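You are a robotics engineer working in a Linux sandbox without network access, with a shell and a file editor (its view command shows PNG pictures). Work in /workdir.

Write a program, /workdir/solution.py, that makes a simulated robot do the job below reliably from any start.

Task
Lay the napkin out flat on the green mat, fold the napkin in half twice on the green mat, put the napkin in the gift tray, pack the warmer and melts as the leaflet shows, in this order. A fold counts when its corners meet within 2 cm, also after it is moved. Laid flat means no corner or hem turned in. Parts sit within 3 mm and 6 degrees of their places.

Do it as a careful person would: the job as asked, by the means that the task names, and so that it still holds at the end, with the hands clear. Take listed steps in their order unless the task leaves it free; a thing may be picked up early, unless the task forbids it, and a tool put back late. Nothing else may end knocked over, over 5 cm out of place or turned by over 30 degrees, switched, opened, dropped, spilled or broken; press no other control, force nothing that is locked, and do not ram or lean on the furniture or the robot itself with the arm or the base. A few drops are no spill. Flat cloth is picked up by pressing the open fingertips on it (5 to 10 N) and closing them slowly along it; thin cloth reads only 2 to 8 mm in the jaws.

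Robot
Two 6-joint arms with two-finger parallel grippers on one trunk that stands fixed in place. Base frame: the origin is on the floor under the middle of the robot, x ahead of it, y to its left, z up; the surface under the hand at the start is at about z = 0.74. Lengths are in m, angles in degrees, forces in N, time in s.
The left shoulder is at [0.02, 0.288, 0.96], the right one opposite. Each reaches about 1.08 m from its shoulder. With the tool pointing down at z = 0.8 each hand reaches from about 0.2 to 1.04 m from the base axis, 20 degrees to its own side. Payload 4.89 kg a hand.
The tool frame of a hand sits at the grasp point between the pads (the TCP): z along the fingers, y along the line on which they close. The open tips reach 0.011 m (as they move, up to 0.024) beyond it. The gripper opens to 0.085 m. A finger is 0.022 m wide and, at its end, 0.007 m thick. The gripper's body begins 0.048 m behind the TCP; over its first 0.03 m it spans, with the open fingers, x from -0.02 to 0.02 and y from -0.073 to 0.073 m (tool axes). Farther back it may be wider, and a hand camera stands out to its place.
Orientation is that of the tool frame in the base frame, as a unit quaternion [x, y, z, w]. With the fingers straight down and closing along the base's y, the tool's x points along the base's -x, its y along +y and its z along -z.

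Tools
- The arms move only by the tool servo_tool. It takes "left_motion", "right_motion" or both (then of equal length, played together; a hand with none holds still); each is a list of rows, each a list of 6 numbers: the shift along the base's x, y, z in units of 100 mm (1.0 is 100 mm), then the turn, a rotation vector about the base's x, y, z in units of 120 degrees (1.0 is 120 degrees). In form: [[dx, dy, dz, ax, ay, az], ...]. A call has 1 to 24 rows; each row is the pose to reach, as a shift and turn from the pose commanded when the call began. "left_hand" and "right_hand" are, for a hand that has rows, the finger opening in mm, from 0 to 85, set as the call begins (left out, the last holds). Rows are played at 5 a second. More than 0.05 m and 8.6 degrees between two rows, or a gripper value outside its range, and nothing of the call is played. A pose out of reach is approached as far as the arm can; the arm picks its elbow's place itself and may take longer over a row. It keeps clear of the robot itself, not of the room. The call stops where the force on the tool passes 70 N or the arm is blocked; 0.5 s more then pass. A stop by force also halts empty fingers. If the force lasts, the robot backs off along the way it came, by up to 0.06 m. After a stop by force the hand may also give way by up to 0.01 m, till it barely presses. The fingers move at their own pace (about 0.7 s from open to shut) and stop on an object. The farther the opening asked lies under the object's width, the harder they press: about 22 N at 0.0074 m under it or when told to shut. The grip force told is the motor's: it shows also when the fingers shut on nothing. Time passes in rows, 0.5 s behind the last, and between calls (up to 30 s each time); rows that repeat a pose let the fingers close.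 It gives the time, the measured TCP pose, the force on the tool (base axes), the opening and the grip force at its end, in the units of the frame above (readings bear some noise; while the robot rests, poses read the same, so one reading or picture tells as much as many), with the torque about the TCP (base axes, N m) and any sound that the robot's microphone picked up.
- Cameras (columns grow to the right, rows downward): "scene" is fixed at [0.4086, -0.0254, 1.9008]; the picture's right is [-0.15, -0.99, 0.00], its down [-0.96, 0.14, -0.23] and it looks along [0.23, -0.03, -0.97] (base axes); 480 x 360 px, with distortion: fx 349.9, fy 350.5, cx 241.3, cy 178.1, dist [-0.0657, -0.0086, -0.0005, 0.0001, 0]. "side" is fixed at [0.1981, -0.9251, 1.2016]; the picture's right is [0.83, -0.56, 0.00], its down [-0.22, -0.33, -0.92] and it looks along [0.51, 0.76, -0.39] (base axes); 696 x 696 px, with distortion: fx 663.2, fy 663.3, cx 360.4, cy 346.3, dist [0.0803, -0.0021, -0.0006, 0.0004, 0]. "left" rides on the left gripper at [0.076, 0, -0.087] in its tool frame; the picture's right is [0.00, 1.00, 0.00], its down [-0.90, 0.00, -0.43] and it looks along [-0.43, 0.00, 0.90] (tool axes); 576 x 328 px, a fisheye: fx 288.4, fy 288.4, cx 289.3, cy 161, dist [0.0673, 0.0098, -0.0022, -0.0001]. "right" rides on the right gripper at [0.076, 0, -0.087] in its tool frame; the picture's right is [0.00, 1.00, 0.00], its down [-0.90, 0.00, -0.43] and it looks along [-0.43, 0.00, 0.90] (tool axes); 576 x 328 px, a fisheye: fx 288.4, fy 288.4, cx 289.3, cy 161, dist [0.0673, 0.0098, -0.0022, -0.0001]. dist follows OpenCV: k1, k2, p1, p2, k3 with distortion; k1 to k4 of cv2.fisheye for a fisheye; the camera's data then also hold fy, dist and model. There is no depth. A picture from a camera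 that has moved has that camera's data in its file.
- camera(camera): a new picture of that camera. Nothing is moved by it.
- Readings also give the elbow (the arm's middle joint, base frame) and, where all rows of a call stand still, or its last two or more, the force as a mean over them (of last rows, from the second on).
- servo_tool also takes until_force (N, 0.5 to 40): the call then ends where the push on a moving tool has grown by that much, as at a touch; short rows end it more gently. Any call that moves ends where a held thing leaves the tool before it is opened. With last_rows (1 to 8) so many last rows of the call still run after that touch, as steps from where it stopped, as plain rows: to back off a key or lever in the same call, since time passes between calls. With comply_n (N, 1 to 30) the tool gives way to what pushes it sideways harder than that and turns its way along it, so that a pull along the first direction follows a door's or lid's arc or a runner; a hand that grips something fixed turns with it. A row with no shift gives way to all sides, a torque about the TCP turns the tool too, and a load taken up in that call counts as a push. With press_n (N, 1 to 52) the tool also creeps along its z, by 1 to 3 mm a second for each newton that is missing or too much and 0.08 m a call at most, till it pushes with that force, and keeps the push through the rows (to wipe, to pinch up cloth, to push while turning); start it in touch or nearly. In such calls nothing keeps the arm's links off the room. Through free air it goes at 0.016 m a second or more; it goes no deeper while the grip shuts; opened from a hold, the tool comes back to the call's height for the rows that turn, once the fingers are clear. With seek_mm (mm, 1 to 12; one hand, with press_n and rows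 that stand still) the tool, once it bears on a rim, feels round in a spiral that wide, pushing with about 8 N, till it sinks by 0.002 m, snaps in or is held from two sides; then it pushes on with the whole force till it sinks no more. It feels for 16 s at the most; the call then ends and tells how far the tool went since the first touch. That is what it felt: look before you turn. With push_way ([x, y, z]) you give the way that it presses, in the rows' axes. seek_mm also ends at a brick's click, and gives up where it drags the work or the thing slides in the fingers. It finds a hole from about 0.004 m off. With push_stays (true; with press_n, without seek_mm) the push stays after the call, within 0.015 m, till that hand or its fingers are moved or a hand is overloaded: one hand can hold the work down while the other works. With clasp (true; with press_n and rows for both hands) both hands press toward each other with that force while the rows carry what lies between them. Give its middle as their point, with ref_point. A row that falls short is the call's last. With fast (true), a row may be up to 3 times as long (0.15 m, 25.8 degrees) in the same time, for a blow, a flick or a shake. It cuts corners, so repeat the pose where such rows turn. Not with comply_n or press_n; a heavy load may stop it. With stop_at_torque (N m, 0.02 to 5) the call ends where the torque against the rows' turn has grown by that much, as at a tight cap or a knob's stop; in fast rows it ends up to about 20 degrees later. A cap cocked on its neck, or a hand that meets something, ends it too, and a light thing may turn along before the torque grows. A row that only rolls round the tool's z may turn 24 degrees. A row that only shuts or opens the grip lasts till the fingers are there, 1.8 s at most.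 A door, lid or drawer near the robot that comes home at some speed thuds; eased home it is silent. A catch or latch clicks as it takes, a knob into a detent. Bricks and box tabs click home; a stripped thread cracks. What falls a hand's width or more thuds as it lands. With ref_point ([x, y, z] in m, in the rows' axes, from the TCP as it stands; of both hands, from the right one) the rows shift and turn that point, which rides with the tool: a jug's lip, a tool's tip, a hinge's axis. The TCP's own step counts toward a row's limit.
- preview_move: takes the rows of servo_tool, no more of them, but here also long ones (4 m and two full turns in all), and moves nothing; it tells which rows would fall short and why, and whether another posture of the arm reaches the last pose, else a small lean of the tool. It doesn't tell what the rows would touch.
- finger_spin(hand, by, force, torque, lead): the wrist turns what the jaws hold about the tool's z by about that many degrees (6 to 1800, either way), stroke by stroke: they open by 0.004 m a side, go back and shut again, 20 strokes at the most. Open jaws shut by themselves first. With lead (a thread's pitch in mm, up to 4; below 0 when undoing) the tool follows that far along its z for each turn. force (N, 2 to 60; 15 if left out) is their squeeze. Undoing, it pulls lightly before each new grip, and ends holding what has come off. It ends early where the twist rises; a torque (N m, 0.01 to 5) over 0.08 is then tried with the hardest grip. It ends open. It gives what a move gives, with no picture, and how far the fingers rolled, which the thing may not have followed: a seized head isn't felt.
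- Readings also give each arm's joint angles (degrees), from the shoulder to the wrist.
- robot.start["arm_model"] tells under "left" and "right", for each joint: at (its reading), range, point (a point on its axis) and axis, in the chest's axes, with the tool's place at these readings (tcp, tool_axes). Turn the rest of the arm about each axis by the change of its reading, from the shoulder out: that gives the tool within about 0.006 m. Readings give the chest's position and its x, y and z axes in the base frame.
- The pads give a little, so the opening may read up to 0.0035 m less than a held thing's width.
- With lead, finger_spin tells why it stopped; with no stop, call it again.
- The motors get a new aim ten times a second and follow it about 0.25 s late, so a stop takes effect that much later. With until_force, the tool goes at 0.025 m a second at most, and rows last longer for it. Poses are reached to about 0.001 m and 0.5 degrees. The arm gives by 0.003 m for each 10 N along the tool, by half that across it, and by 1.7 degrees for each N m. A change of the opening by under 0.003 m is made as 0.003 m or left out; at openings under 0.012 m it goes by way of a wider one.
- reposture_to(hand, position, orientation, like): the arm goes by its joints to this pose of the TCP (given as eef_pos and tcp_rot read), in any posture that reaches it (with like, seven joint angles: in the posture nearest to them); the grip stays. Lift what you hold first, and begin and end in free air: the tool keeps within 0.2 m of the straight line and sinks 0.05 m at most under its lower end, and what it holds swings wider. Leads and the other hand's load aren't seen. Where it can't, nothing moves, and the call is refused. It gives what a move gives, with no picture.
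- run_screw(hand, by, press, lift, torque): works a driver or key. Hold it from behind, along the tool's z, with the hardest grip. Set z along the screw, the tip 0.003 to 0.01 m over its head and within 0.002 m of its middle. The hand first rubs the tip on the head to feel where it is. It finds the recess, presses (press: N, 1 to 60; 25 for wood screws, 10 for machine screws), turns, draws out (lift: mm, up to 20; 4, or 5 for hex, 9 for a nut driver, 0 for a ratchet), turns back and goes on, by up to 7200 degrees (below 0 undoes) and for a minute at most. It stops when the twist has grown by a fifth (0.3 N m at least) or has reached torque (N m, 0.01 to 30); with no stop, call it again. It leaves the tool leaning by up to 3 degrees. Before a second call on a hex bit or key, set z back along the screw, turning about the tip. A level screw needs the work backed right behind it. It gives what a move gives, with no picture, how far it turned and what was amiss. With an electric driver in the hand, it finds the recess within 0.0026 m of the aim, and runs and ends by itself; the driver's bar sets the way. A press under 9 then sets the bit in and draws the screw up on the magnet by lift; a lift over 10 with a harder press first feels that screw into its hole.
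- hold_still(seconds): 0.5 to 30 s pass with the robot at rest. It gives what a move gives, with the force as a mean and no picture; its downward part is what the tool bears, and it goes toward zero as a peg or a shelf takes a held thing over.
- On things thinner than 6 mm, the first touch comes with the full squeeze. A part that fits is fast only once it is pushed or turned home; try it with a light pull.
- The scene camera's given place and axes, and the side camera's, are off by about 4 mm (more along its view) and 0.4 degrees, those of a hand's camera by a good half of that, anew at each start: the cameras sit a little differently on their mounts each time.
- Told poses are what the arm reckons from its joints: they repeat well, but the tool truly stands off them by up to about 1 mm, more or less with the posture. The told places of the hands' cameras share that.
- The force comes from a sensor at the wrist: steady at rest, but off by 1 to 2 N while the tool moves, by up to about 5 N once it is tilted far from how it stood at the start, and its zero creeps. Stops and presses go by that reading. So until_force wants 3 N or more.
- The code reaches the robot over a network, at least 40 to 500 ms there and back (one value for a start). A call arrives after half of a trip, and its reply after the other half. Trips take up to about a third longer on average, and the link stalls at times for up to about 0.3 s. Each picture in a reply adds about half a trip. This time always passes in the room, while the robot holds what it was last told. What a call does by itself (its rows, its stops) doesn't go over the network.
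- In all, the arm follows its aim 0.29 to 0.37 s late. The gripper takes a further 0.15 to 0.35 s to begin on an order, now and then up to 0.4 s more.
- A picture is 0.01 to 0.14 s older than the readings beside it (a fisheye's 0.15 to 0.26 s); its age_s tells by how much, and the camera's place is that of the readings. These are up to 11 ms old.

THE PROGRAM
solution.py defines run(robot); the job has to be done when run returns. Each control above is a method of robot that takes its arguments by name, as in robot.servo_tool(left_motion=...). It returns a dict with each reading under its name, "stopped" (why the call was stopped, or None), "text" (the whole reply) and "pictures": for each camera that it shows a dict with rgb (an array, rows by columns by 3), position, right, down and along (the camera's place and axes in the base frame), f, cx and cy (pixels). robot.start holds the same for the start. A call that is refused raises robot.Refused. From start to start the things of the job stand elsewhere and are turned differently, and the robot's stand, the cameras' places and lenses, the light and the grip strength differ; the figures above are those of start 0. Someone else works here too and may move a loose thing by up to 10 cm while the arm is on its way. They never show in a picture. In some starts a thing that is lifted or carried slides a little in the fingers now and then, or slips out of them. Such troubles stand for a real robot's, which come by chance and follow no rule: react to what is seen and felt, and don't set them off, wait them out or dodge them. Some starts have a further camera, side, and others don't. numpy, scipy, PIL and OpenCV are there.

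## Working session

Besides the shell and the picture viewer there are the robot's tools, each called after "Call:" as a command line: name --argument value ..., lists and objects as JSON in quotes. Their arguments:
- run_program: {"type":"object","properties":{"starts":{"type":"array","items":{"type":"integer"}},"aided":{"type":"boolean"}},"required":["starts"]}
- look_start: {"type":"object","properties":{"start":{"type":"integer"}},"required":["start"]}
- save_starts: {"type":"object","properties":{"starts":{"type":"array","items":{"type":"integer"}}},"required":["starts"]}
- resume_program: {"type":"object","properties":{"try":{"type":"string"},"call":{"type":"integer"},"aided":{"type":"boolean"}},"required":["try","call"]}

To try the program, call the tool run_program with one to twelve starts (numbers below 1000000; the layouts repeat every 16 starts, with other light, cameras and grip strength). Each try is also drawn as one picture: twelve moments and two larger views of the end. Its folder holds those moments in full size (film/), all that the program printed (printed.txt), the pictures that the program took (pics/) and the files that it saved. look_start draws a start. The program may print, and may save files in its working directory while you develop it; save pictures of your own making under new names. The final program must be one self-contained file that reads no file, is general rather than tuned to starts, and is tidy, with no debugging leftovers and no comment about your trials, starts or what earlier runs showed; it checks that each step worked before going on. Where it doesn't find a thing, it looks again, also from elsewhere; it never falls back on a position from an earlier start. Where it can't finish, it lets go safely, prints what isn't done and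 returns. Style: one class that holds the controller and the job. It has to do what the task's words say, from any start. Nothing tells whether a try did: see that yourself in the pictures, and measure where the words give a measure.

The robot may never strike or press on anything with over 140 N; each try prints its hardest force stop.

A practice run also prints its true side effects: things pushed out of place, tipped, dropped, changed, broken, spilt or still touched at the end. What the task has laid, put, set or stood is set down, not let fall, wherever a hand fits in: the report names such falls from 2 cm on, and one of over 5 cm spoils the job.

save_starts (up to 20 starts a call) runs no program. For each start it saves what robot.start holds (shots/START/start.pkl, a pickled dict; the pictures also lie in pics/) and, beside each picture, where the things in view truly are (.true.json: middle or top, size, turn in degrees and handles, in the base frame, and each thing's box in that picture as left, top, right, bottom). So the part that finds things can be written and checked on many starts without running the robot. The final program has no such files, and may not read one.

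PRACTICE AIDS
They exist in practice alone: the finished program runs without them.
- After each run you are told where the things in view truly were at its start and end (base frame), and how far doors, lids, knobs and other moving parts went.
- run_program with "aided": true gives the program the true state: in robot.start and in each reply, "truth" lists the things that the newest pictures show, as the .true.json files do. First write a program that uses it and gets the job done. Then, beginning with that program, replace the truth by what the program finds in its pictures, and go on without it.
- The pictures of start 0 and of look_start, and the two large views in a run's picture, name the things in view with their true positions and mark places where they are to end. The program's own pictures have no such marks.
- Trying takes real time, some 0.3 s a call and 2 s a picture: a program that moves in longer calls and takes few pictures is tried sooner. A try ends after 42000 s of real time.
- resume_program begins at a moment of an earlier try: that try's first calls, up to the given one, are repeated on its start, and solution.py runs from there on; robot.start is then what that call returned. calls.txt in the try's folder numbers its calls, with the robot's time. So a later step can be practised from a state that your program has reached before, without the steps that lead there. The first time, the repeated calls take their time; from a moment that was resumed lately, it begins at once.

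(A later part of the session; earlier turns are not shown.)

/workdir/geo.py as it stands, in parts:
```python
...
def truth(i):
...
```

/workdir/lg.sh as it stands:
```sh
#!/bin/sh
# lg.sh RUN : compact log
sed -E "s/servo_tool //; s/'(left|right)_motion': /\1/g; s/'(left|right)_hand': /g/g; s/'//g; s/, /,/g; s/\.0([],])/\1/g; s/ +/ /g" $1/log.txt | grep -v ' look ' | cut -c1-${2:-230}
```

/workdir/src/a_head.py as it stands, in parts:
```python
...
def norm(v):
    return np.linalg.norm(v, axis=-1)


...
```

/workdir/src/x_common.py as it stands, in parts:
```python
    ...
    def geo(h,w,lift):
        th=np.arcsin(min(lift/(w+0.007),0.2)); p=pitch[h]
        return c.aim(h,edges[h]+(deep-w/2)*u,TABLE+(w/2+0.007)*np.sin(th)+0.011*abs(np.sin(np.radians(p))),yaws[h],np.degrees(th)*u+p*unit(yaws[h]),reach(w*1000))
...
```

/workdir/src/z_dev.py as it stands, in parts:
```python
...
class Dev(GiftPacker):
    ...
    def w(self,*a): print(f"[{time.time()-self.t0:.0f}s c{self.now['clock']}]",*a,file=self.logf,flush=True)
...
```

```bash
cd /workdir && ls runs | tr '\n' ' ' | cut -c1-1500; echo; for d in runs/011_start*; do echo "== $d"; grep -E '\] N[0-9]+ ' $d/log.txt | sed -E 's/^\[[0-9]+s c([0-9.]+)\] N[0-9]+ /\1 /; s/area.*//; s/TRUE.*//' | cut -c1-34 | tr '\n' ';'; echo; grep -h TEXT $d/log.txt | grep -iE 'slip|left the|leav|thud' | cut -c1-140; done
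```

```text
002_start0 003_start0 003_start1 003_start10 003_start14 003_start3 003_start8 004_start0 004_start1 004_start11 004_start12 004_start15 004_start2 004_start3 004_start4 004_start5 004_start6 004_start7 004_start9 005_start1 006_start1 007_start1 008_start0 008_start1 008_start12 008_start13 008_start14 008_start2 008_start3 008_start4 008_start5 008_start6 008_start7 008_start8 009_start1 010_start1 011_start0 011_start1 011_start10 011_start11 011_start2 011_start3 011_start4 011_start5 011_start6 011_start7 011_start8 011_start9 012_start8 013_start8 014_start8 015_start8 016_start8 017_start8 018_start8 019_start8 020_start8 021_start8 022_start8 023_start8 024_start8 025_start8 026_start8 027_start1 028_start0 028_start12 028_start2 028_start5 029_start1 029_start11 029_start14 029_start15 029_start18 029_start21 029_start4 029_start6 029_start7 029_start9 030_start8 

== runs/011_start0
1.8 flat 0 5.0 2.3 6.3 7.1 [105 14;1.8 tip ;30.8 trail L=0.370 ;36.4 tip ;66.1 trail L=0.450 ;93.7 corner d=0.336 ;110.6 hang span 0.300  ;127.5 flat 0 2.9 2.8 5.8 0.2 [380 ;127.5 tip ;152.4 trail L=0.419 ;180.7 corner d=0.280 ;193.3 hang span 0.272  ;208.9 flat 0 1.5 0.4 0.6 1.8 [306 ;227.3 hang span 0.300  ;246.1 flat 0 3.6 0.7 5.6 4.0 [154 ;246.1 tip ;270.2 trail L=0.420 ;297.7 corner d=0.285 ;312.3 hang span 0.263  ;327.7 flat 0 1.1 0.5 0.3 0.4 [310 ;
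== runs/011_start1
2.0 flat 0 0.9 6.1 2.1 2.1 [ 95 15;2.0 tip ;25.8 trail L=0.348 ;31.3 tip ;60.5 trail L=0.414 ;87.1 corner d=0.298 ;118.2 hang span 0.300  ;131.2 flat 0 5.6 5.6 0.9 0.5 [ 16 ;131.2 tip ;155.9 trail L=0.425 ;183.6 corner d=0.339 ;186.2 abandon  ;192.7 flat 0 3.0 5.6 5.6 3.5 [116 ;192.7 tip ;220.3 trail L=0.426 ;247.2 corner d=0.269 ;261.2 hang span 0.269  ;274.1 flat 0 1.6 0.5 0.9 2.0 [312 ;304.6 hang span 0.257  ;318.8 flat 1 0.7 0.2 0.7 0.7 [321 ;340.2 hang 0.305  ;350.0 fold1 True [165 336 164 341];368.6 hang 0.125  ;378.6 fold2 True [159 173 159 185];391.7 hang  ;402.2 end  ;
== runs/011_start10
1.7 flat 0 6.5 7.4 2.6 2.4 [117 13;1.7 tip ;23.9 trail L=0.434 ;47.3 corner d=0.315 ;65.0 hang span 0.296  ;78.0 flat 1 0.3 0.3 0.2 0.3 [314 3;92.7 hang 0.302  ;102.1 fold1 True [153 339 162 329];121.5 hang 0.126  ;132.1 fold2 True [160 164 165 171];139.3 FAILED  ;152.9 FAILED  ;
== runs/011_start11
1.9 flat 0 4.9 2.9 1.6 1.9 [ 82 20;1.9 tip ;28.5 trail L=0.378 ;34.9 tip ;51.0 abandon  ;59.2 flat 0 4.3 2.2 2.7 2.3 [407 2;59.2 tip ;110.2 trail L=0.399 ;117.4 tip ;136.1 abandon  ;
[363s c51.0]       TEXT stopped in row 10 (left hand): the held thing left the tool; the commanded pose is now the measured one
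[938s c136.1]       TEXT stopped in row 12 (left hand): the held thing left the tool; the commanded pose is now the measured one
== runs/011_start2
1.7 flat 0 4.7 5.7 1.7 5.4 [113 11;1.7 tip ;28.4 trail L=0.369 ;33.8 tip ;67.3 trail L=0.415 ;91.3 corner d=0.294 ;104.8 hang span 0.274  ;118.7 flat 0 2.2 0.6 0.5 0.4 [323 ;136.6 hang span 0.300  ;153.8 flat 0 5.6 5.6 5.6 5.6 [166 ;153.8 tip ;176.2 trail L=0.418 ;203.0 corner d=0.255 ;218.6 hang span 0.241  ;234.7 flat 0 1.6 0.8 0.3 3.5 [296 ;249.8 hang span 0.279  ;269.3 flat 1 0.2 0.4 0.5 0.3 [327 ;286.0 hang 0.289  ;295.3 fold1 True [164 333 157 330];314.9 hang 0.125  ;325.4 fold2 False [201 181 168 165;337.8 hang  ;347.3 end  ;
== runs/011_start3
1.8 flat 0 3.3 2.0 1.1 2.5 [ 88 16;1.8 tip ;37.9 trail L=0.331 ;43.5 tip ;72.9 trail L=0.451 ;96.7 corner d=0.296 ;112.1 hang span 0.282  ;125.2 flat 1 0.2 0.2 0.3 0.4 [318 ;144.4 hang 0.299  ;154.6 fold1 True [162 342 162 339];174.0 hang 0.123  ;185.3 fold2 True [177 156 162 173];201.7 hang  ;211.9 end  ;
== runs/011_start4
1.9 flat 0 5.4 1.4 7.9 3.9 [110 15;1.9 tip ;32.5 trail L=0.373 ;39.0 tip ;92.5 trail L=0.424 ;123.0 corner d=0.301 ;139.9 hang span 0.289  ;160.3 flat 0 1.5 0.4 0.4 0.2 [326 ;181.5 hang span 0.285  ;198.6 flat 1 0.3 0.2 0.2 0.6 [335 ;218.9 hang 0.299  ;230.4 fold1 True [170 330 167 332];252.9 hang 0.129  ;264.4 fold2 True [167 167 165 174];280.3 hang  ;292.1 end  ;
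== runs/011_start5
1.5 flat 0 3.3 5.1 1.7 1.6 [101 12;1.5 tip ;25.3 trail L=0.380 ;30.6 tip ;61.5 trail L=0.398 ;66.6 tip ;94.7 trail L=0.400 ;99.9 tip ;127.6 trail L=0.407 ;154.1 corner d=0.302 ;164.7 hang span 0.278  ;177.5 flat 0 0.3 0.3 0.2 0.4 [299 ;193.0 hang span 0.287  ;207.0 flat 1 0.1 0.4 0.2 0.2 [335 ;226.1 FAILED  ;
== runs/011_start6
1.8 flat 0 2.1 8.6 1.8 2.5 [ 96 15;1.8 tip ;27.6 trail L=0.322 ;33.1 tip ;60.1 trail L=0.396 ;65.1 tip ;96.3 trail L=0.398 ;101.6 tip ;130.4 trail L=0.426 ;153.4 corner d=0.303 ;164.6 hang span 0.282  ;180.1 flat 1 0.5 0.1 0.2 0.3 [314 ;202.5 hang 0.306  ;212.2 fold1 True [162 332 161 333];232.4 hang 0.130  ;243.3 fold2 False [200 172 169 155;256.2 hang  ;266.3 end  ;
== runs/011_start7
1.6 flat 0 3.9 1.9 0.6 4.2 [ 79 17;1.6 tip ;25.6 trail L=0.431 ;52.6 corner d=0.315 ;70.9 hang span 0.300  ;81.9 flat 0 1.3 0.5 0.5 0.1 [314 3;115.8 hang span 0.283  ;130.2 flat 1 0.4 0.2 0.4 0.4 [334 ;144.1 hang 0.300  ;154.1 fold1 True [167 344 167 330];171.3 hang 0.118  ;182.4 fold2 True [168 167 170 161];196.2 hang  ;206.8 end  ;
== runs/011_start8
1.7 flat 0 2.2 1.1 1.4 2.3 [121 13;1.7 tip ;25.9 trail L=0.413 ;54.1 corner d=0.292 ;67.2 hang span 0.274  ;81.9 flat 1 0.4 0.5 0.6 0.3 [318 3;101.9 hang 0.296  ;112.4 fold1 True [165 339 165 327];133.8 hang 0.133  ;144.4 fold2 True [164 170 170 170];158.2 hang  ;169.2 end  ;
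== runs/011_start9
1.9 flat 0 5.4 4.4 2.4 3.3 [120 11;1.9 tip ;28.3 trail L=0.381 ;33.5 tip ;62.8 trail L=0.416 ;88.6 corner d=0.292 ;103.8 hang span 0.283  ;115.1 flat 0 1.4 0.4 0.6 1.1 [299 ;130.8 hang span 0.281  ;144.7 flat 0 0.1 0.2 0.5 1.0 [333 ;162.6 hang span 0.300  ;174.3 flat 0 0.2 0.3 0.3 0.3 [326 ;189.4 hang span 0.287  ;200.6 flat 0 0.3 1.2 0.1 0.3 [320 ;219.1 hang span 0.286  ;235.5 flat 1 0.5 0.4 0.5 0.3 [330 ;251.9 hang 0.283  ;261.6 fold1 True [158 327 156 329];279.3 hang 0.127  ;288.9 fold2 True [152 168 152 167];302.0 hang  ;311.7 end  ;
```

```bash
cd /workdir && python3 - <<'E'
import geo, numpy as np
for i in range(16):
    t=geo.truth(i); 
    if i==0: print(list(t.keys())); print([v for k,v in t.items() if 'leaf' in k or 'napkin' in k])
    m=[v for k,v in t.items() if 'mat' in k][0]; l=[v for k,v in t.items() if 'leaf' in k]
    M=np.array((m.get('centre') or m.get('top'))[:2])
    print(i,M,[(np.round(np.array((v.get('centre') or v.get('top'))[:2])-M,3).tolist(),v.get('size'),v.get('yaw')) for v in l])
E
```

```text
['napkin', 'green mat_top', 'gift tray_top', 'beeswax tealight', 'melt warmer', 'warmer dish', 'pink wax melt', 'green wax melt', 'orange wax melt', 'purple wax melt', 'red wax melt', 'gift board', 'gift tray']
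[{'name': 'napkin', 'centre': [0.656, 0.025, 0.761], 'corners': [[0.571, 0.098, 0.744], [0.633, -0.07, 0.757], [0.782, -0.001, 0.741], [0.638, 0.116, 0.756]], 'top_z': 0.798, 'own_corners': [[0.571, 0.098, 0.744], [0.616, -0.027, 0.741], [0.626, 0.018, 0.798], [0.782, -0.001, 0.741]], 'lies_open': 0.22, 'box': [148, 114, 277, 238]}]
0 [0.698 0.098] []
1 [0.798 0.148] [([0.249, -0.449], [0.42, 0.193, 0.265], -86.0)]
2 [0.748 0.148] []
3 [0.648 0.098] [([0.289, -0.455], [0.42, 0.193, 0.265], -78.0)]
4 [0.748 0.298] [([0.293, -0.483], [0.42, 0.193, 0.265], -74.0)]
5 [0.798 0.248] []
6 [0.748 0.298] []
7 [0.698 0.148] [([0.23, -0.492], [0.42, 0.193, 0.265], -91.0)]
8 [0.648 0.148] [([0.281, -0.41], [0.42, 0.193, 0.265], -107.0)]
9 [0.798 0.248] []
10 [0.748 0.148] []
11 [0.748 0.148] []
12 [0.598 0.248] [([0.282, -0.384], [0.42, 0.193, 0.265], -99.0)]
13 [0.648 0.248] [([0.268, -0.462], [0.42, 0.193, 0.265], -89.0)]
14 [0.698 0.248] []
15 [0.798 0.148] []
```

```bash
cd /workdir && grep -E "TEXT.*(left the tool)" runs/0{04,08,28,29}_*/log.txt | cut -c1-150; echo; ./lg.sh runs/011_start11 200 | sed -n '8,40p'; grep -n "left the tool" -B4 runs/011_start11/log.txt | cut -c1-260
```

```text
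runs/004_start12/log.txt:[1279s c75.1]       TEXT stopped in row 4 (left hand): the held thing left the tool; the commanded pose is now the measured o
runs/004_start7/log.txt:[586s c40.3]       TEXT stopped in row 3 (left hand): the held thing left the tool; the commanded pose is now the measured one
runs/008_start0/log.txt:[1537s c185.3]       TEXT stopped in row 4 (left hand): the held thing left the tool; the commanded pose is now the measured o
runs/008_start2/log.txt:[1469s c165.7]       TEXT stopped in row 3 (left hand): the held thing left the tool; the commanded pose is now the measured o
runs/008_start2/log.txt:[1949s c223.2]       TEXT stopped in row 5 (left hand): the held thing left the tool; the commanded pose is now the measured o
runs/029_start21/log.txt:[138s c44.7]       TEXT stopped in row 13 (right hand): the held thing left the tool; the commanded pose is now the measured 
runs/029_start4/log.txt:[293s c96.0]       TEXT stopped in row 5 (right hand): the held thing left the tool; the commanded pose is now the measured on
runs/029_start4/log.txt:[367s c121.6]       TEXT stopped in row 5 (right hand): the held thing left the tool; the commanded pose is now the measured o
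runs/029_start7/log.txt:[262s c85.1]       TEXT stopped in row 3 (right hand): the held thing left the tool; the commanded pose is now the measured on
runs/029_start9/log.txt:[792s c271.4]       TEXT stopped in row 5 (right hand): the held thing left the tool; the commanded pose is now the measured o

[63s c12.4] {press_n: 6,left3} |l [0.8041,0.2012,0.7638][-119,0,-0] F[-1,-0.7,7] w0.0385 g1.3
[86s c14.5] {press_n: 6,left1,g0.0} |l [0.8036,0.201,0.7655][-119,0,-0] F[1,0.6,6.1] w0.0073 g34.7
[125s c18.1] {left13} |l [0.6409,0.1083,1.2295][-119,0,-0] F[1.1,-0.4,-0.3] w0.0067 g33.8
[161s c21.6] {left13} |l [0.3924,0.0486,0.9728][-160,-0,0] F[0.6,-0.3,0] w0.0073 g34.6
[205s c26] {left17} |l [0.9704,0.2677,0.7783][-160,4,-1] F[0.4,-0.4,0.5] w0.0073 g34.6
[228s c28.5] {right8,g85.0} |r [0.552,0.0281,1.0196][30,0,-0] F[0.3,-0.7,-0.3] w0.0853 g0.0
[232s c28.5] N3 trail L=0.378 area 0.0498 TRUE open 0.42 top 0.778 [[-16,-6,1],[-101,-64,2],[40,-69,1],[254,125,24]]
[245s c30.7] {left1,g36.0} |l [0.9706,0.2676,0.7779][-160,4,-1] F[0.6,0,0.6] w0.0365 g0.1
[248s c32.3] {left3} |l [0.9711,0.2677,0.8495][-160,6,-1] F[0.1,-0.3,0] w0.0365 g0.1
[256s c34.9] {right8} |r [0.5718,-0.2929,1.0007][0,0,0] F[0.5,0.2,0.2] w0.0853 g0.1
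[256s c34.9] N4 tip area 0.0498 TRUE open 0.42 top 0.778 [[-16,-6,1],[-101,-64,2],[40,-69,1],[254,125,24]]
[262s c37.7] {left9,g38.0} |l [0.6653,0.0975,0.8383][-147,0,0] F[0.6,-0.2,0.6] w0.0393 g0.0
[273s c40] {left4} |l [0.6648,0.1027,0.7678][-148,-0,-0] F[0.4,-0.4,0.1] w0.0393 g0.0
[290s c42.3] {press_n: 6,left3} |l [0.6658,0.1024,0.764][-148,0,-0] F[-0.4,0,7.3] w0.0375 g0.5
[338s c48.3] {press_n: 6,left1,g0.0} |l [0.666,0.102,0.7652][-147,0,-0] F[1.5,0.7,5.7] w0.0015 g2.4
[363s c51] {left12} STOP stopped in row 10 (left hand): the held thing left the tool; the commanded pose is now the measured one |l [0.652,0.1072,1.1265][-147,-0,-0] F[0.2,-0.7,0] w0.0 g22.2
[363s c51] TEXT stopped in row 10 (left hand): the held thing left the tool; the commanded pose is now the measured one
[363s c51] N5 abandon TRUE open 0.43 top 0.778 [[-17,-6,1],[-101,-64,2],[40,-69,1],[252,133,15]]
[369s c52.9] {left1,g36,right1,g36.0} |l [0.652,0.1072,1.1265][-147,-0,-0] F[0.5,-0.4,0.2] w0.036 g0.0 |r [0.5721,-0.2925,1.0006][0,-0,-0] F[0.2,-0.4,-0.7] w0.0365 g0.1
[372s c54.2] {left1,right1} |l [0.652,0.1072,1.1265][-147,-0,-0] F[0.4,-0.2,0.3] w0.036 g0.0 |r [0.5721,-0.2925,1.0005][0,-0,-0] F[0,-0.5,-0.4] w0.0365 g0.0
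[385s c59.2] {left20,g85,right20,g85.0} |l [0.6319,0.168,1.1696][0,0,0] F[0.7,-0.6,0.4] w0.0853 g0.1 |r [0.5724,-0.2923,0.9996][0,-0,-0] F[0.1,-0.7,-0.3] w0.0853 g0.1
[387s c59.2] N6 flat 0 4.3 2.2 2.7 2.3 [407 205 293 30] 0.057 area 0.0485 TRUE open 0.44 top 0.78 [[-66,-91,1],[-177,-116,1],[26,-148,1],[140,136,14]]
[387s c59.2] N7 tip area 0.0485 TRUE open 0.44 top 0.78 [[-66,-91,1],[-177,-116,1],[26,-148,1],[140,136,14]]
[405s c65.2] {left21,g38.0} |l [0.5884,0.0457,0.8381][-153,0,-0] F[1,-0.2,-0.3] w0.038 g0.1
[416s c67.5] {left4} |l [0.5919,0.0467,0.7679][-152,-0,0] F[0.7,-0.5,0.3] w0.038 g0.0
[428s c69] {press_n: 6,left3} |l [0.5922,0.0463,0.7639][-152,-0,0] F[-0.1,0,5.3] w0.038 g0.4
[478s c75] {press_n: 6,left1,g0.0} |l [0.5919,0.0462,0.7653][-152,-0,0] F[0.7,0.1,5.8] w0.0 g0.0
[497s c77.2] {left1,g36.0} |l [0.5919,0.0462,0.7655][-152,-0,0] F[0.3,-0.3,0.4] w0.036 g0.1
[506s c78.8] {left3} |l [0.5918,0.0472,0.8466][-152,-0,0] F[0.5,-0.4,-0.4] w0.036 g0.0
[510s c80.5] {left1,g38.0} |l [0.5883,0.0452,0.8385][-152,0,0] F[0.3,0,0.3] w0.0387 g0.0
[520s c82.9] {left4} |l [0.5969,0.0626,0.7675][-152,0,-0] F[0.2,-0.1,0.5] w0.0387 g0.0
[537s c85.3] {press_n: 6,left3} |l [0.5974,0.0624,0.764][-152,0,-0] F[0.6,0.1,6.5] w0.0372 g0.8
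[596s c91.3] {press_n: 6,left1,g0.0} |l [0.5972,0.0624,0.7656][-152,-0,-0] F[0.8,0.5,4.9] w0.0027 g4.5
23-[266s c37.7]    look left 4
24-[273s c40.0]    servo_tool {'left_motion': 4}  |l [0.6648, 0.1027, 0.7678][-148.0, -0.0, -0.0] F[0.4, -0.4, 0.1] w0.0393 g0.0
25-[290s c42.3]    servo_tool {'press_n': 6, 'left_motion': 3}  |l [0.6658, 0.1024, 0.764][-148.0, 0.0, -0.0] F[-0.4, 0.0, 7.3] w0.0375 g0.5
26-[338s c48.3]    servo_tool {'press_n': 6, 'left_motion': 1, 'left_hand': 0.0}  |l [0.666, 0.102, 0.7652][-147.0, 0.0, -0.0] F[1.5, 0.7, 5.7] w0.0015 g2.4
27:[363s c51.0]    servo_tool {'left_motion': 12} STOP stopped in row 10 (left hand): the held thing left the tool; the commanded pose is now the measured one |l [0.652, 0.1072, 1.1265][-147.0, -0.0, -0.0] F[0.2, -0.7, 0.0] w0.0 g22.2
28:[363s c51.0]       TEXT stopped in row 10 (left hand): the held thing left the tool; the commanded pose is now the measured one
--
61-[842s c125.2]    servo_tool {'left_motion': 4}  |l [0.6229, 0.1218, 0.7682][-154.0, -0.0, -0.0] F[1.0, 0.2, 0.7] w0.0365 g0.0
62-[855s c126.8]    servo_tool {'press_n': 6, 'left_motion': 3}  |l [0.6233, 0.1218, 0.764][-154.0, -0.0, -0.0] F[-0.9, 0.8, 6.0] w0.0367 g0.3
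63-[875s c129.4]    servo_tool {'press_n': 6, 'left_motion': 1, 'left_hand': 0.0}  |l [0.624, 0.1213, 0.7653][-154.0, -0.0, -0.0] F[1.5, 0.5, 4.3] w0.0013 g39.2
64-[907s c132.8]    servo_tool {'left_motion': 12}  |l [0.6414, 0.1085, 1.2311][-154.0, 0.0, -0.0] F[0.5, -0.4, -0.1] w0.0008 g38.6
65:[938s c136.1]    servo_tool {'left_motion': 15} STOP stopped in row 12 (left hand): the held thing left the tool; the commanded pose is now the measured one |l [0.5137, 0.0775, 1.2306][-64.0, -0.0, 0.0] F[1.4, 0.0, -0.2] w0.0 g30.3
66:[938s c136.1]       TEXT stopped in row 12 (left hand): the held thing left the tool; the commanded pose is now the measured one
```

```bash
cd /workdir && for d in runs/029_start{1,11,14,15,18,6,9}; do echo "== $d"; grep -E '\] (P (warmer|dish|red melt) (held|check|nominal)|mouth|short|calib)' $d/log.txt | sed -E 's/^\[[0-9]+s c[0-9.]+\] //; s/TRUE \[[^]]*\]//; s/ +/ /g' | grep -v nominal | sed -n '1,18p' | cut -c1-130; done 2>&1 | head -120
```

```text
== runs/029_start1
calib [731.4, -206.7, 0.0, 0.0, 0.0, -13.4, -1.4, 2.3, 1.2, 4.4, 1.6, -6.4] 0.9056411677244719
mouth [-0.8 0.5] 0.93
short 0.5
mouth [-0.1 -0.4] 0.94
short 1.8
mouth [-1. -0.9] 0.9
short 2.4
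mouth [ 0.2 -0.3] 0.88
short 2.1
mouth [-0.2 -0.4] 0.93
short 2.2
mouth [ 0.1 -0.4] 0.89
short 1.8
mouth [-0.1 -0.5] 0.9
short 1.9
mouth [-0. -0.2] 0.93
short 6.1
short 1.5
== runs/029_start11
calib [682.8, -207.7, 0.0, 0.0, 0.0, -2.4, 0.9, -0.2, 2.0, 3.3, -2.3, -0.8] 0.9070072649133694
mouth [-0.2 0. ] 0.85
short 0.5
P warmer held [808.4, -153.4, 832.6] tilt 1 [-0.5 -0. -0.1] 0.73 0 err [2.4, -1.4, -0.4]
mouth [-0. -0.1] 0.83
short -0.2
P warmer check [787.1, -153.3, 794.3] tilt 1 [-0.6 -0.2 0.5] 0.76 0 err [1.1, -1.3, 0.3]
P dish held [807.6, -153.2, 864.9] tilt 1 [ 0.3 -0.1 -0.6] 0.92 0 err [0.6, -1.2, 0.9]
mouth [ 0.1 -0.3] 0.76
short 0.4
P dish check [787.7, -153.3, 827.0] tilt 0 [ 0. -0.1 0.5] 0.84 0 err [1.7, -1.3, 1.0]
P red melt held [799.1, -153.2, 879.1] tilt 1 [-1.3 -0.4 0.6] 0.69 0 err [1.1, -1.2, 0.1]
mouth [ 0.1 -0.3] 0.8
short 0.6
P red melt check [788.8, -153.7, 837.9] tilt 1 [ 1.1 -0.6 1.4] 0.87 0 err [0.8, -0.7, 1.9]
mouth [ 0.1 -0.4] 0.94
short 0.1
mouth [0.1 0.3] 0.89
== runs/029_start14
calib [632.2, -106.0, 0.0, 0.0, 0.0, -5.1, 1.0, -0.0, -2.1, 3.1, 5.4, -5.9] 0.9158236903745681
mouth [-0.2 0.5] 0.89
short 0.2
P warmer held [757.5, -50.2, 832.6] tilt 1 [-0.1 0.8 0.2] 0.65 0 err [1.5, 0.8, -0.4]
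mouth [-0.1 0.1] 0.97
short -0.2
P warmer check [736.0, -51.1, 793.7] tilt 1 [-1.1 0.1 -0.1] 0.8 0 err [-0.0, -0.1, -0.3]
P dish held [756.9, -50.5, 863.9] tilt 4 [0.4 0.2 0.7] 0.69 1 err [-0.1, -0.5, -1.1]
mouth [-0.6 0.5] 0.78
short 0.1
P dish check [736.8, -50.7, 827.3] tilt 1 [-0.3 0.5 0.8] 0.87 0 err [0.8, 0.3, 1.3]
P red melt held [747.1, -50.7, 878.8] tilt 1 [-0.3 0.7 0.3] 0.77 1 err [0.1, 0.3, -0.2]
mouth [-0.3 0.7] 0.81
short 0.7
P red melt check [736.3, -49.8, 838.0] tilt 2 [-0.8 1.3 1.5] 0.88 0 err [0.3, 0.2, 2.0]
mouth [ 0.7 -0.6] 0.95
short 0.6
mouth [-0.2 0.2] 0.87
== runs/029_start15
calib [731.9, -207.0, 0.0, 0.0, 0.0, 0.7, -0.6, -0.7, -0.1, 6.3, -2.1, 1.9] 0.900106882031137
mouth [0. 0.] 0.84
short 0.5
P warmer held [857.8, -152.7, 830.9] tilt 1 [-0.9 -0.6 1.5] 0.65 0 err [1.8, -0.7, -1.1]
mouth [-0.2 -0.2] 0.84
short 0.8
P warmer check [836.5, -153.2, 793.9] tilt 1 [-0.2 -0.9 0.1] 0.8 0 err [-0.5, -0.2, -0.1]
P dish held [857.5, -153.4, 863.1] tilt 12 [-0.2 -1.4 1.3] 0.54 0 err [0.5, -1.4, -0.9]
mouth [ 0.4 -0.8] 0.72
short 1.0
P dish check [837.7, -153.4, 827.1] tilt 0 [ 1. -1.1 0.6] 0.89 0 err [0.7, -0.4, 1.1]
P red melt held [846.6, -152.8, 877.5] tilt 1 [-0.7 -0.4 1.7] 0.74 0 err [0.6, 0.2, -0.5]
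mouth [ 1.2 -1.1] 0.79
short 0.7
P red melt check [838.3, -153.9, 837.3] tilt 2 [ 1.6 -1.7 0.8] 0.91 0 err [0.3, 0.1, 1.3]
mouth [ 0. -0.3] 0.86
short 0.3
mouth [0.3 0.4] 0.93
== runs/029_start18
calib [681.2, -206.0, 0.0, 0.0, 0.0, 5.3, -1.2, -0.2, 0.7, -3.2, -3.8, 1.7] 0.9296200607291638
mouth [0.5 0. ] 0.9
short 0.5
mouth [0.1 0.1] 0.85
short 2.3
mouth [-0.2 0.1] 0.88
short 2.1
P warmer held [806.5, -150.1, 831.1] tilt 2 [-0.1 0.3 1.6] 0.6 1 err [0.5, 0.9, -0.9]
mouth [-0.3 -0.2] 0.98
short 5.4
short -0.1
P warmer check [786.0, -154.8, 794.5] tilt 1 [-0.2 -4.1 0.7] 0.79 0 err [-1.0, 1.2, 0.5]
P warmer check [786.0, -155.0, 794.5] tilt 1 [-0.2 -4.3 0.7] 0.81 0 err [-1.0, 1.0, 0.5]
P warmer held [808.4, -150.3, 831.2] tilt 1 [-1.7 0.6 1.3] 0.67 1 err [0.4, 1.7, -0.8]
mouth [ 0.8 -3.2] 0.93
short 0.8
P warmer check [786.9, -154.1, 794.6] tilt 3 [-0. -0.1 0.8] 0.82 0 err [-1.1, 0.9, 0.6]
P dish held [807.6, -154.9, 864.6] tilt 4 [-0.5 -0.6 0.3] 0.74 1 err [-0.4, 0.1, -0.4]
== runs/029_start6
calib [681.1, -56.6, 0.0, 0.0, 0.0, 2.2, -1.0, 2.4, 3.0, 1.4, 5.6, -1.2] 0.8816263596487968
mouth [-0.1 0.2] 0.87
short 0.7
mouth [0.2 0.6] 0.91
short 1.8
P warmer held [805.9, -0.5, 831.7] tilt 0 [-0.1 1. 0.3] 0.67 0 err [-0.1, 0.5, -0.3]
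mouth [-0.1 -0.4] 0.97
short 0.5
P warmer check [785.2, -1.3, 794.5] tilt 2 [-0.7 -0.2 0.7] 0.8 0 err [-0.8, -0.3, 0.5]
P dish held [804.9, -0.9, 865.0] tilt 6 [ 1.6 -0.5 -0.5] 0.69 0 err [-2.1, -0.9, 1.0]
mouth [0.1 0.4] 0.81
short 0.5
P dish check [786.2, -1.0, 827.7] tilt 2 [0.3 0.2 1.2] 0.81 0 err [-0.8, 0.0, 1.7]
P red melt held [797.1, -0.2, 877.0] tilt 1 [-1.5 0.7 2.4] 0.84 1 err [0.1, 0.8, -1.0]
mouth [0.3 0.3] 0.75
short 2.1
P red melt check [786.9, -0.5, 838.1] tilt 2 [1. 0.6 1.6] 0.84 0 err [-1.1, 0.5, 2.1]
mouth [ 0.2 -0.2] 0.8
== runs/029_start9
calib [731.6, -106.4, 0.0, 0.0, 0.0, 3.0, 3.1, 0.4, 2.0, 0.6, -7.5, 3.9] 0.9250179310450525
mouth [0.3 0. ] 0.89
short 0.4
mouth [-0.2 0.3] 0.89
short 2.5
```

```bash
cd /workdir && python3 - <<'E'
import re,glob
n=0
for f in sorted(glob.glob('runs/011_start*/log.txt'))[:5]:
    L=[l for l in open(f) if 'servo_tool' in l]
    for i,l in enumerate(L):
        if "_hand': 0.0" in l and 'press_n' in l:
            t=lambda s: float(re.search(r' c([\d.]+)\]',s).group(1))
            seq=[]
            for m in L[i:i+4]:
                seq.append(' '.join(f"{h}{float(w)*1000:.1f}/{g}" for h,w,g in re.findall(r'\|(\w) .*? w([\d.]+) g([\d.]+)',m)))
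            print(f[9:17],round(t(l)-t(L[i-1]),1),' -> '.join(seq))
E
```

```text
start0/l 5.8 l2.4/3.6 -> l2.4/3.3 -> l2.4/3.5 -> l2.4/3.5
start0/l 5.8 l2.4/4.2 -> l2.4/4.1 -> l2.4/4.6 -> l2.4/4.3
start0/l 5.9 r0.9/1.4 -> l2.4/4.3 r0.4/0.0 -> l2.4/4.5 r0.4/0.0 -> l2.4/4.4 r0.4/0.0
start0/l 2.4 r8.8/18.3 -> l2.4/4.5 r2.4/4.2 -> l2.4/4.9 r2.4/4.6 -> l2.4/4.0 r2.4/3.9
start0/l 1.8 l2.4/22.0 -> l2.4/21.7 -> l2.4/22.2 -> l2.4/21.9
start0/l 5.8 r2.9/5.2 -> l2.4/21.7 r2.0/3.4 -> l2.4/21.8 r2.0/3.5 -> l2.4/21.9 r2.0/3.5
start0/l 1.7 r1.1/22.2 -> l2.4/22.3 r0.9/21.5 -> l2.4/21.4 r0.9/21.1 -> l2.4/22.5 r0.9/21.7
start0/l 5.8 l2.0/6.2 r0.9/0.3 -> l2.0/6.2 r0.4/0.0 -> l2.0/6.0 r0.4/0.0 -> l2.0/6.1 r0.4/0.0
start0/l 1.6 l2.4/22.1 -> l1.5/22.2 -> l1.5/21.5 -> l1.5/21.6
start0/l 5.9 r3.5/6.4 -> l1.5/21.8 r3.3/5.6 -> l1.5/22.0 r3.3/6.0 -> l1.5/21.6 r3.5/6.4
start0/l 5.8 r2.9/4.2 -> l1.5/21.4 r2.0/2.7 -> l1.5/22.1 r2.0/2.1 -> l2.0/22.3 r2.0/3.4
start1/l 2.5 l3.1/25.9 -> l2.7/26.2 -> l3.1/25.9 -> l3.1/25.3
start1/l 5.8 l2.3/4.4 -> l2.3/3.5 -> l2.3/3.4 -> l2.3/3.9
start1/l 5.7 r3.1/7.3 -> l2.3/2.9 r3.1/6.9 -> l2.3/4.2 r3.1/6.9 -> l2.3/3.5 r3.1/6.9
start1/l 2.2 r0.0/21.0 -> r35.9/0.0 -> r35.9/0.1 -> r38.6/0.0
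start1/l 5.8 r1.2/0.7 -> l2.3/4.1 r0.8/0.0 -> l2.3/3.8 r0.8/0.2 -> l2.3/3.9 r0.8/0.1
start1/l 1.6 l2.7/25.8 -> l2.7/25.7 -> l2.7/26.1 -> l2.7/25.7
start1/l 5.8 r1.2/0.1 -> l2.7/26.3 r0.8/0.0 -> l2.7/26.0 r0.8/0.1 -> l2.7/25.9 r0.8/0.0
start1/l 5.8 l3.9/4.9 -> l3.9/4.8 -> l3.9/5.4 -> l3.9/5.1
start1/l 5.8 r3.1/2.7 -> l3.5/4.0 r2.0/26.3 -> l3.5/3.9 r2.0/26.2 -> l3.5/4.1 r2.0/25.8
start1/l 1.6 r1.2/26.4 -> l3.5/4.1 r1.2/25.7 -> l3.5/3.4 r1.2/25.7 -> l3.5/3.6 r1.2/25.7
start1/l 5.7 l0.0/0.1 r2.7/3.2 -> l35.9/0.0 -> l35.9/0.1 -> l38.6/0.0
start1/l 5.7 l2.3/3.6 -> l2.3/3.5 r2.7/3.3 -> l2.3/3.2 r2.7/3.3 -> l2.3/3.5 r2.7/3.0
start1/l 5.7 l2.0/17.5 r2.3/4.8 -> l2.0/16.9 r2.3/4.8 -> l2.0/17.3 r2.3/4.4 -> l2.0/17.2 r2.3/4.4
start1/l 5.8 l9.0/26.2 r4.3/2.6 -> l2.7/12.7 r2.3/25.7 -> l2.7/12.5 r2.3/25.6 -> l2.7/12.0 r2.3/26.3
start10/ 2.0 l7.3/27.2 -> l6.8/26.9 -> l7.3/27.4 -> l7.3/28.4
start10/ 2.0 r2.1/39.3 -> l2.1/7.5 r2.1/38.6 -> l2.1/7.2 r2.1/39.0 -> l2.1/7.7 r2.1/39.1
start10/ 5.6 r2.1/14.4 -> l2.1/7.6 r2.1/14.1 -> l2.1/7.4 r2.1/13.8 -> l2.1/7.8 r2.1/14.0
start10/ 2.6 l2.1/38.8 r1.6/39.0 -> l2.1/38.5 r1.6/39.1 -> l2.1/38.3 r1.6/39.0 -> l2.1/38.5 r1.6/39.7
start10/ 5.6 l4.7/4.5 r3.1/11.3 -> l4.4/3.8 r3.1/10.1 -> l4.4/4.3 r3.1/10.7 -> l4.4/4.2 r3.1/11.2
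start11/ 2.1 l7.3/34.7 -> l6.7/33.8 -> l7.3/34.6 -> l7.3/34.6
start11/ 6.0 l1.5/2.4 -> l0.0/22.2 -> l36.0/0.0 r36.5/0.1 -> l36.0/0.0 r36.5/0.0
start11/ 6.0 l0.0/0.0 -> l36.0/0.1 -> l36.0/0.0 -> l38.7/0.0
start11/ 6.0 l2.7/4.5 -> l1.5/39.2 -> l1.5/39.1 -> l1.5/38.5
start11/ 2.6 l1.3/39.2 -> l0.8/38.6 -> l0.0/30.3 -> l36.0/0.1 r36.5/0.0
start2/l 5.6 l2.7/9.2 -> l2.4/9.2 -> l2.4/8.4 -> l2.4/8.5
start2/l 5.7 l2.0/5.1 -> l2.0/5.8 -> l2.0/5.7 -> l2.0/6.2
start2/l 1.3 r2.4/22.9 -> l2.0/5.6 r2.4/22.9 -> l2.0/5.4 r2.4/22.8 -> l2.0/5.7 r2.4/22.9
start2/l 5.7 r2.4/5.0 -> l2.0/6.1 r2.4/4.9 -> l2.0/5.9 r2.4/4.9 -> l2.0/5.4 r2.4/5.4
start2/l 5.6 l2.0/9.3 r0.9/0.4 -> l2.0/9.3 r0.9/0.0 -> l2.0/9.4 r0.9/0.1 -> l2.0/9.3 r0.9/0.0
start2/l 2.7 l2.7/22.7 -> l2.7/23.0 -> l2.7/22.7 -> l2.7/22.5
start2/l 5.6 r2.4/4.1 -> l2.7/22.8 r2.4/3.9 -> l2.7/22.5 r2.4/3.8 -> l2.7/23.0 r2.4/3.5
start2/l 5.7 r2.0/6.4 -> l2.7/23.1 r2.0/6.9 -> l2.7/23.0 r2.0/7.5 -> l2.7/22.5 r2.0/6.6
start2/l 5.6 l2.7/6.5 r10.4/21.4 -> l2.4/6.1 r8.8/18.4 -> l2.4/5.9 r8.8/18.9 -> l2.4/6.0 r9.2/18.7
start2/l 5.7 l2.4/6.5 r2.0/7.2 -> l2.4/6.3 r2.0/7.3 -> l2.4/6.9 r2.0/7.4 -> l24.5/0.1 r24.0/0.0
start2/l 5.6 l2.4/4.2 r3.6/4.0 -> l2.4/4.6 r3.6/4.0 -> l2.4/4.8 r3.6/3.7 -> l2.4/4.1 r3.6/4.2
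```

```bash
cd /workdir && python3 - <<'E'
import re,glob,numpy as np,ast
for f in sorted(glob.glob('runs/011_start*/log.txt')):
    L=open(f).read().split('\n'); flat=None
    for l in L:
        m=re.search(r'N\d+ (flat 1|fold1|hang 0.[23]).*?(\[\[.*\]\])',l)
        if not m: continue
        C=np.array(ast.literal_eval(m.group(2)))
        if m.group(1)=='flat 1':
            flat=C; o=np.argsort(C[:,0]); near=sorted(o[:2],key=lambda k:-C[k,1]); far=sorted(o[2:],key=lambda k:-C[k,1])
        elif m.group(1)=='fold1':
            # index 0: was left, 1: was right
            print(f[9:17].ljust(9),'flat z near',flat[near,2],'far',flat[far,2],'w',int(np.linalg.norm(flat[near[0]]-flat[near[1]])),int(np.linalg.norm(flat[far[0]]-flat[far[1]])),'l',int(np.linalg.norm(flat[near[0]]-flat[far[0]])),int(np.linalg.norm(flat[near[1]]-flat[far[1]])),'| L-R near',C[near[0]]-C[near[1]],'far',C[far[0]]-C[far[1]], re.search(r'\[[\d ]+\] [\d.]+',l).group(0), C[near[0]],C[far[0]])
E
```

```text
start1/l  flat z near [1 7] far [18  1] w 321 313 l 322 309 | L-R near [1 4 6] far [16  4 17] [165 336 164 341] 0.008 [-197   50    7] [132  52  27]
start10/  flat z near [1 1] far [10  4] w 317 331 l 320 328 | L-R near [-1  4  0] far [-2  2 10] [153 339 162 329] 0.008 [-188   54    4] [143  51  11]
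start2/l  flat z near [1 1] far [9 1] w 329 318 l 325 329 | L-R near [ 8  9 -1] far [13 -5  4] [164 333 157 330] 0.011 [-174   58    4] [159  22   5]
start3/l  flat z near [1 2] far [1 4] w 320 333 l 325 331 | L-R near [-7  2  1] far [-13   7   0] [162 342 162 339] 0.007 [-194   54    2] [134  57   1]
start4/l  flat z near [1 1] far [9 1] w 336 321 l 325 330 | L-R near [3 5 1] far [1 2 5] [170 330 167 332] 0.006 [-190   59    2] [144  56   8]
start6/l  flat z near [10  3] far [12  4] w 315 327 l 328 323 | L-R near [-5  1  7] far [-9 -2 12] [162 332 161 333] 0.007 [-185   57   10] [148  46  13]
start7/l  flat z near [1 1] far [5 8] w 335 325 l 324 333 | L-R near [8 9 0] far [2 8 2] [167 344 167 330] 0.009 [-196   48    1] [135  55   3]
start8/l  flat z near [1 1] far [1 2] w 325 329 l 323 325 | L-R near [0 4 1] far [-2  7  0] [165 339 165 327] 0.006 [-186   54    5] [144  57   1]
start9/l  flat z near [17  1] far [1 1] w 327 319 l 319 331 | L-R near [10  1 12] far [ 1 -9 -5] [158 327 156 329] 0.011 [-178   54   19] [145  34   2]
```

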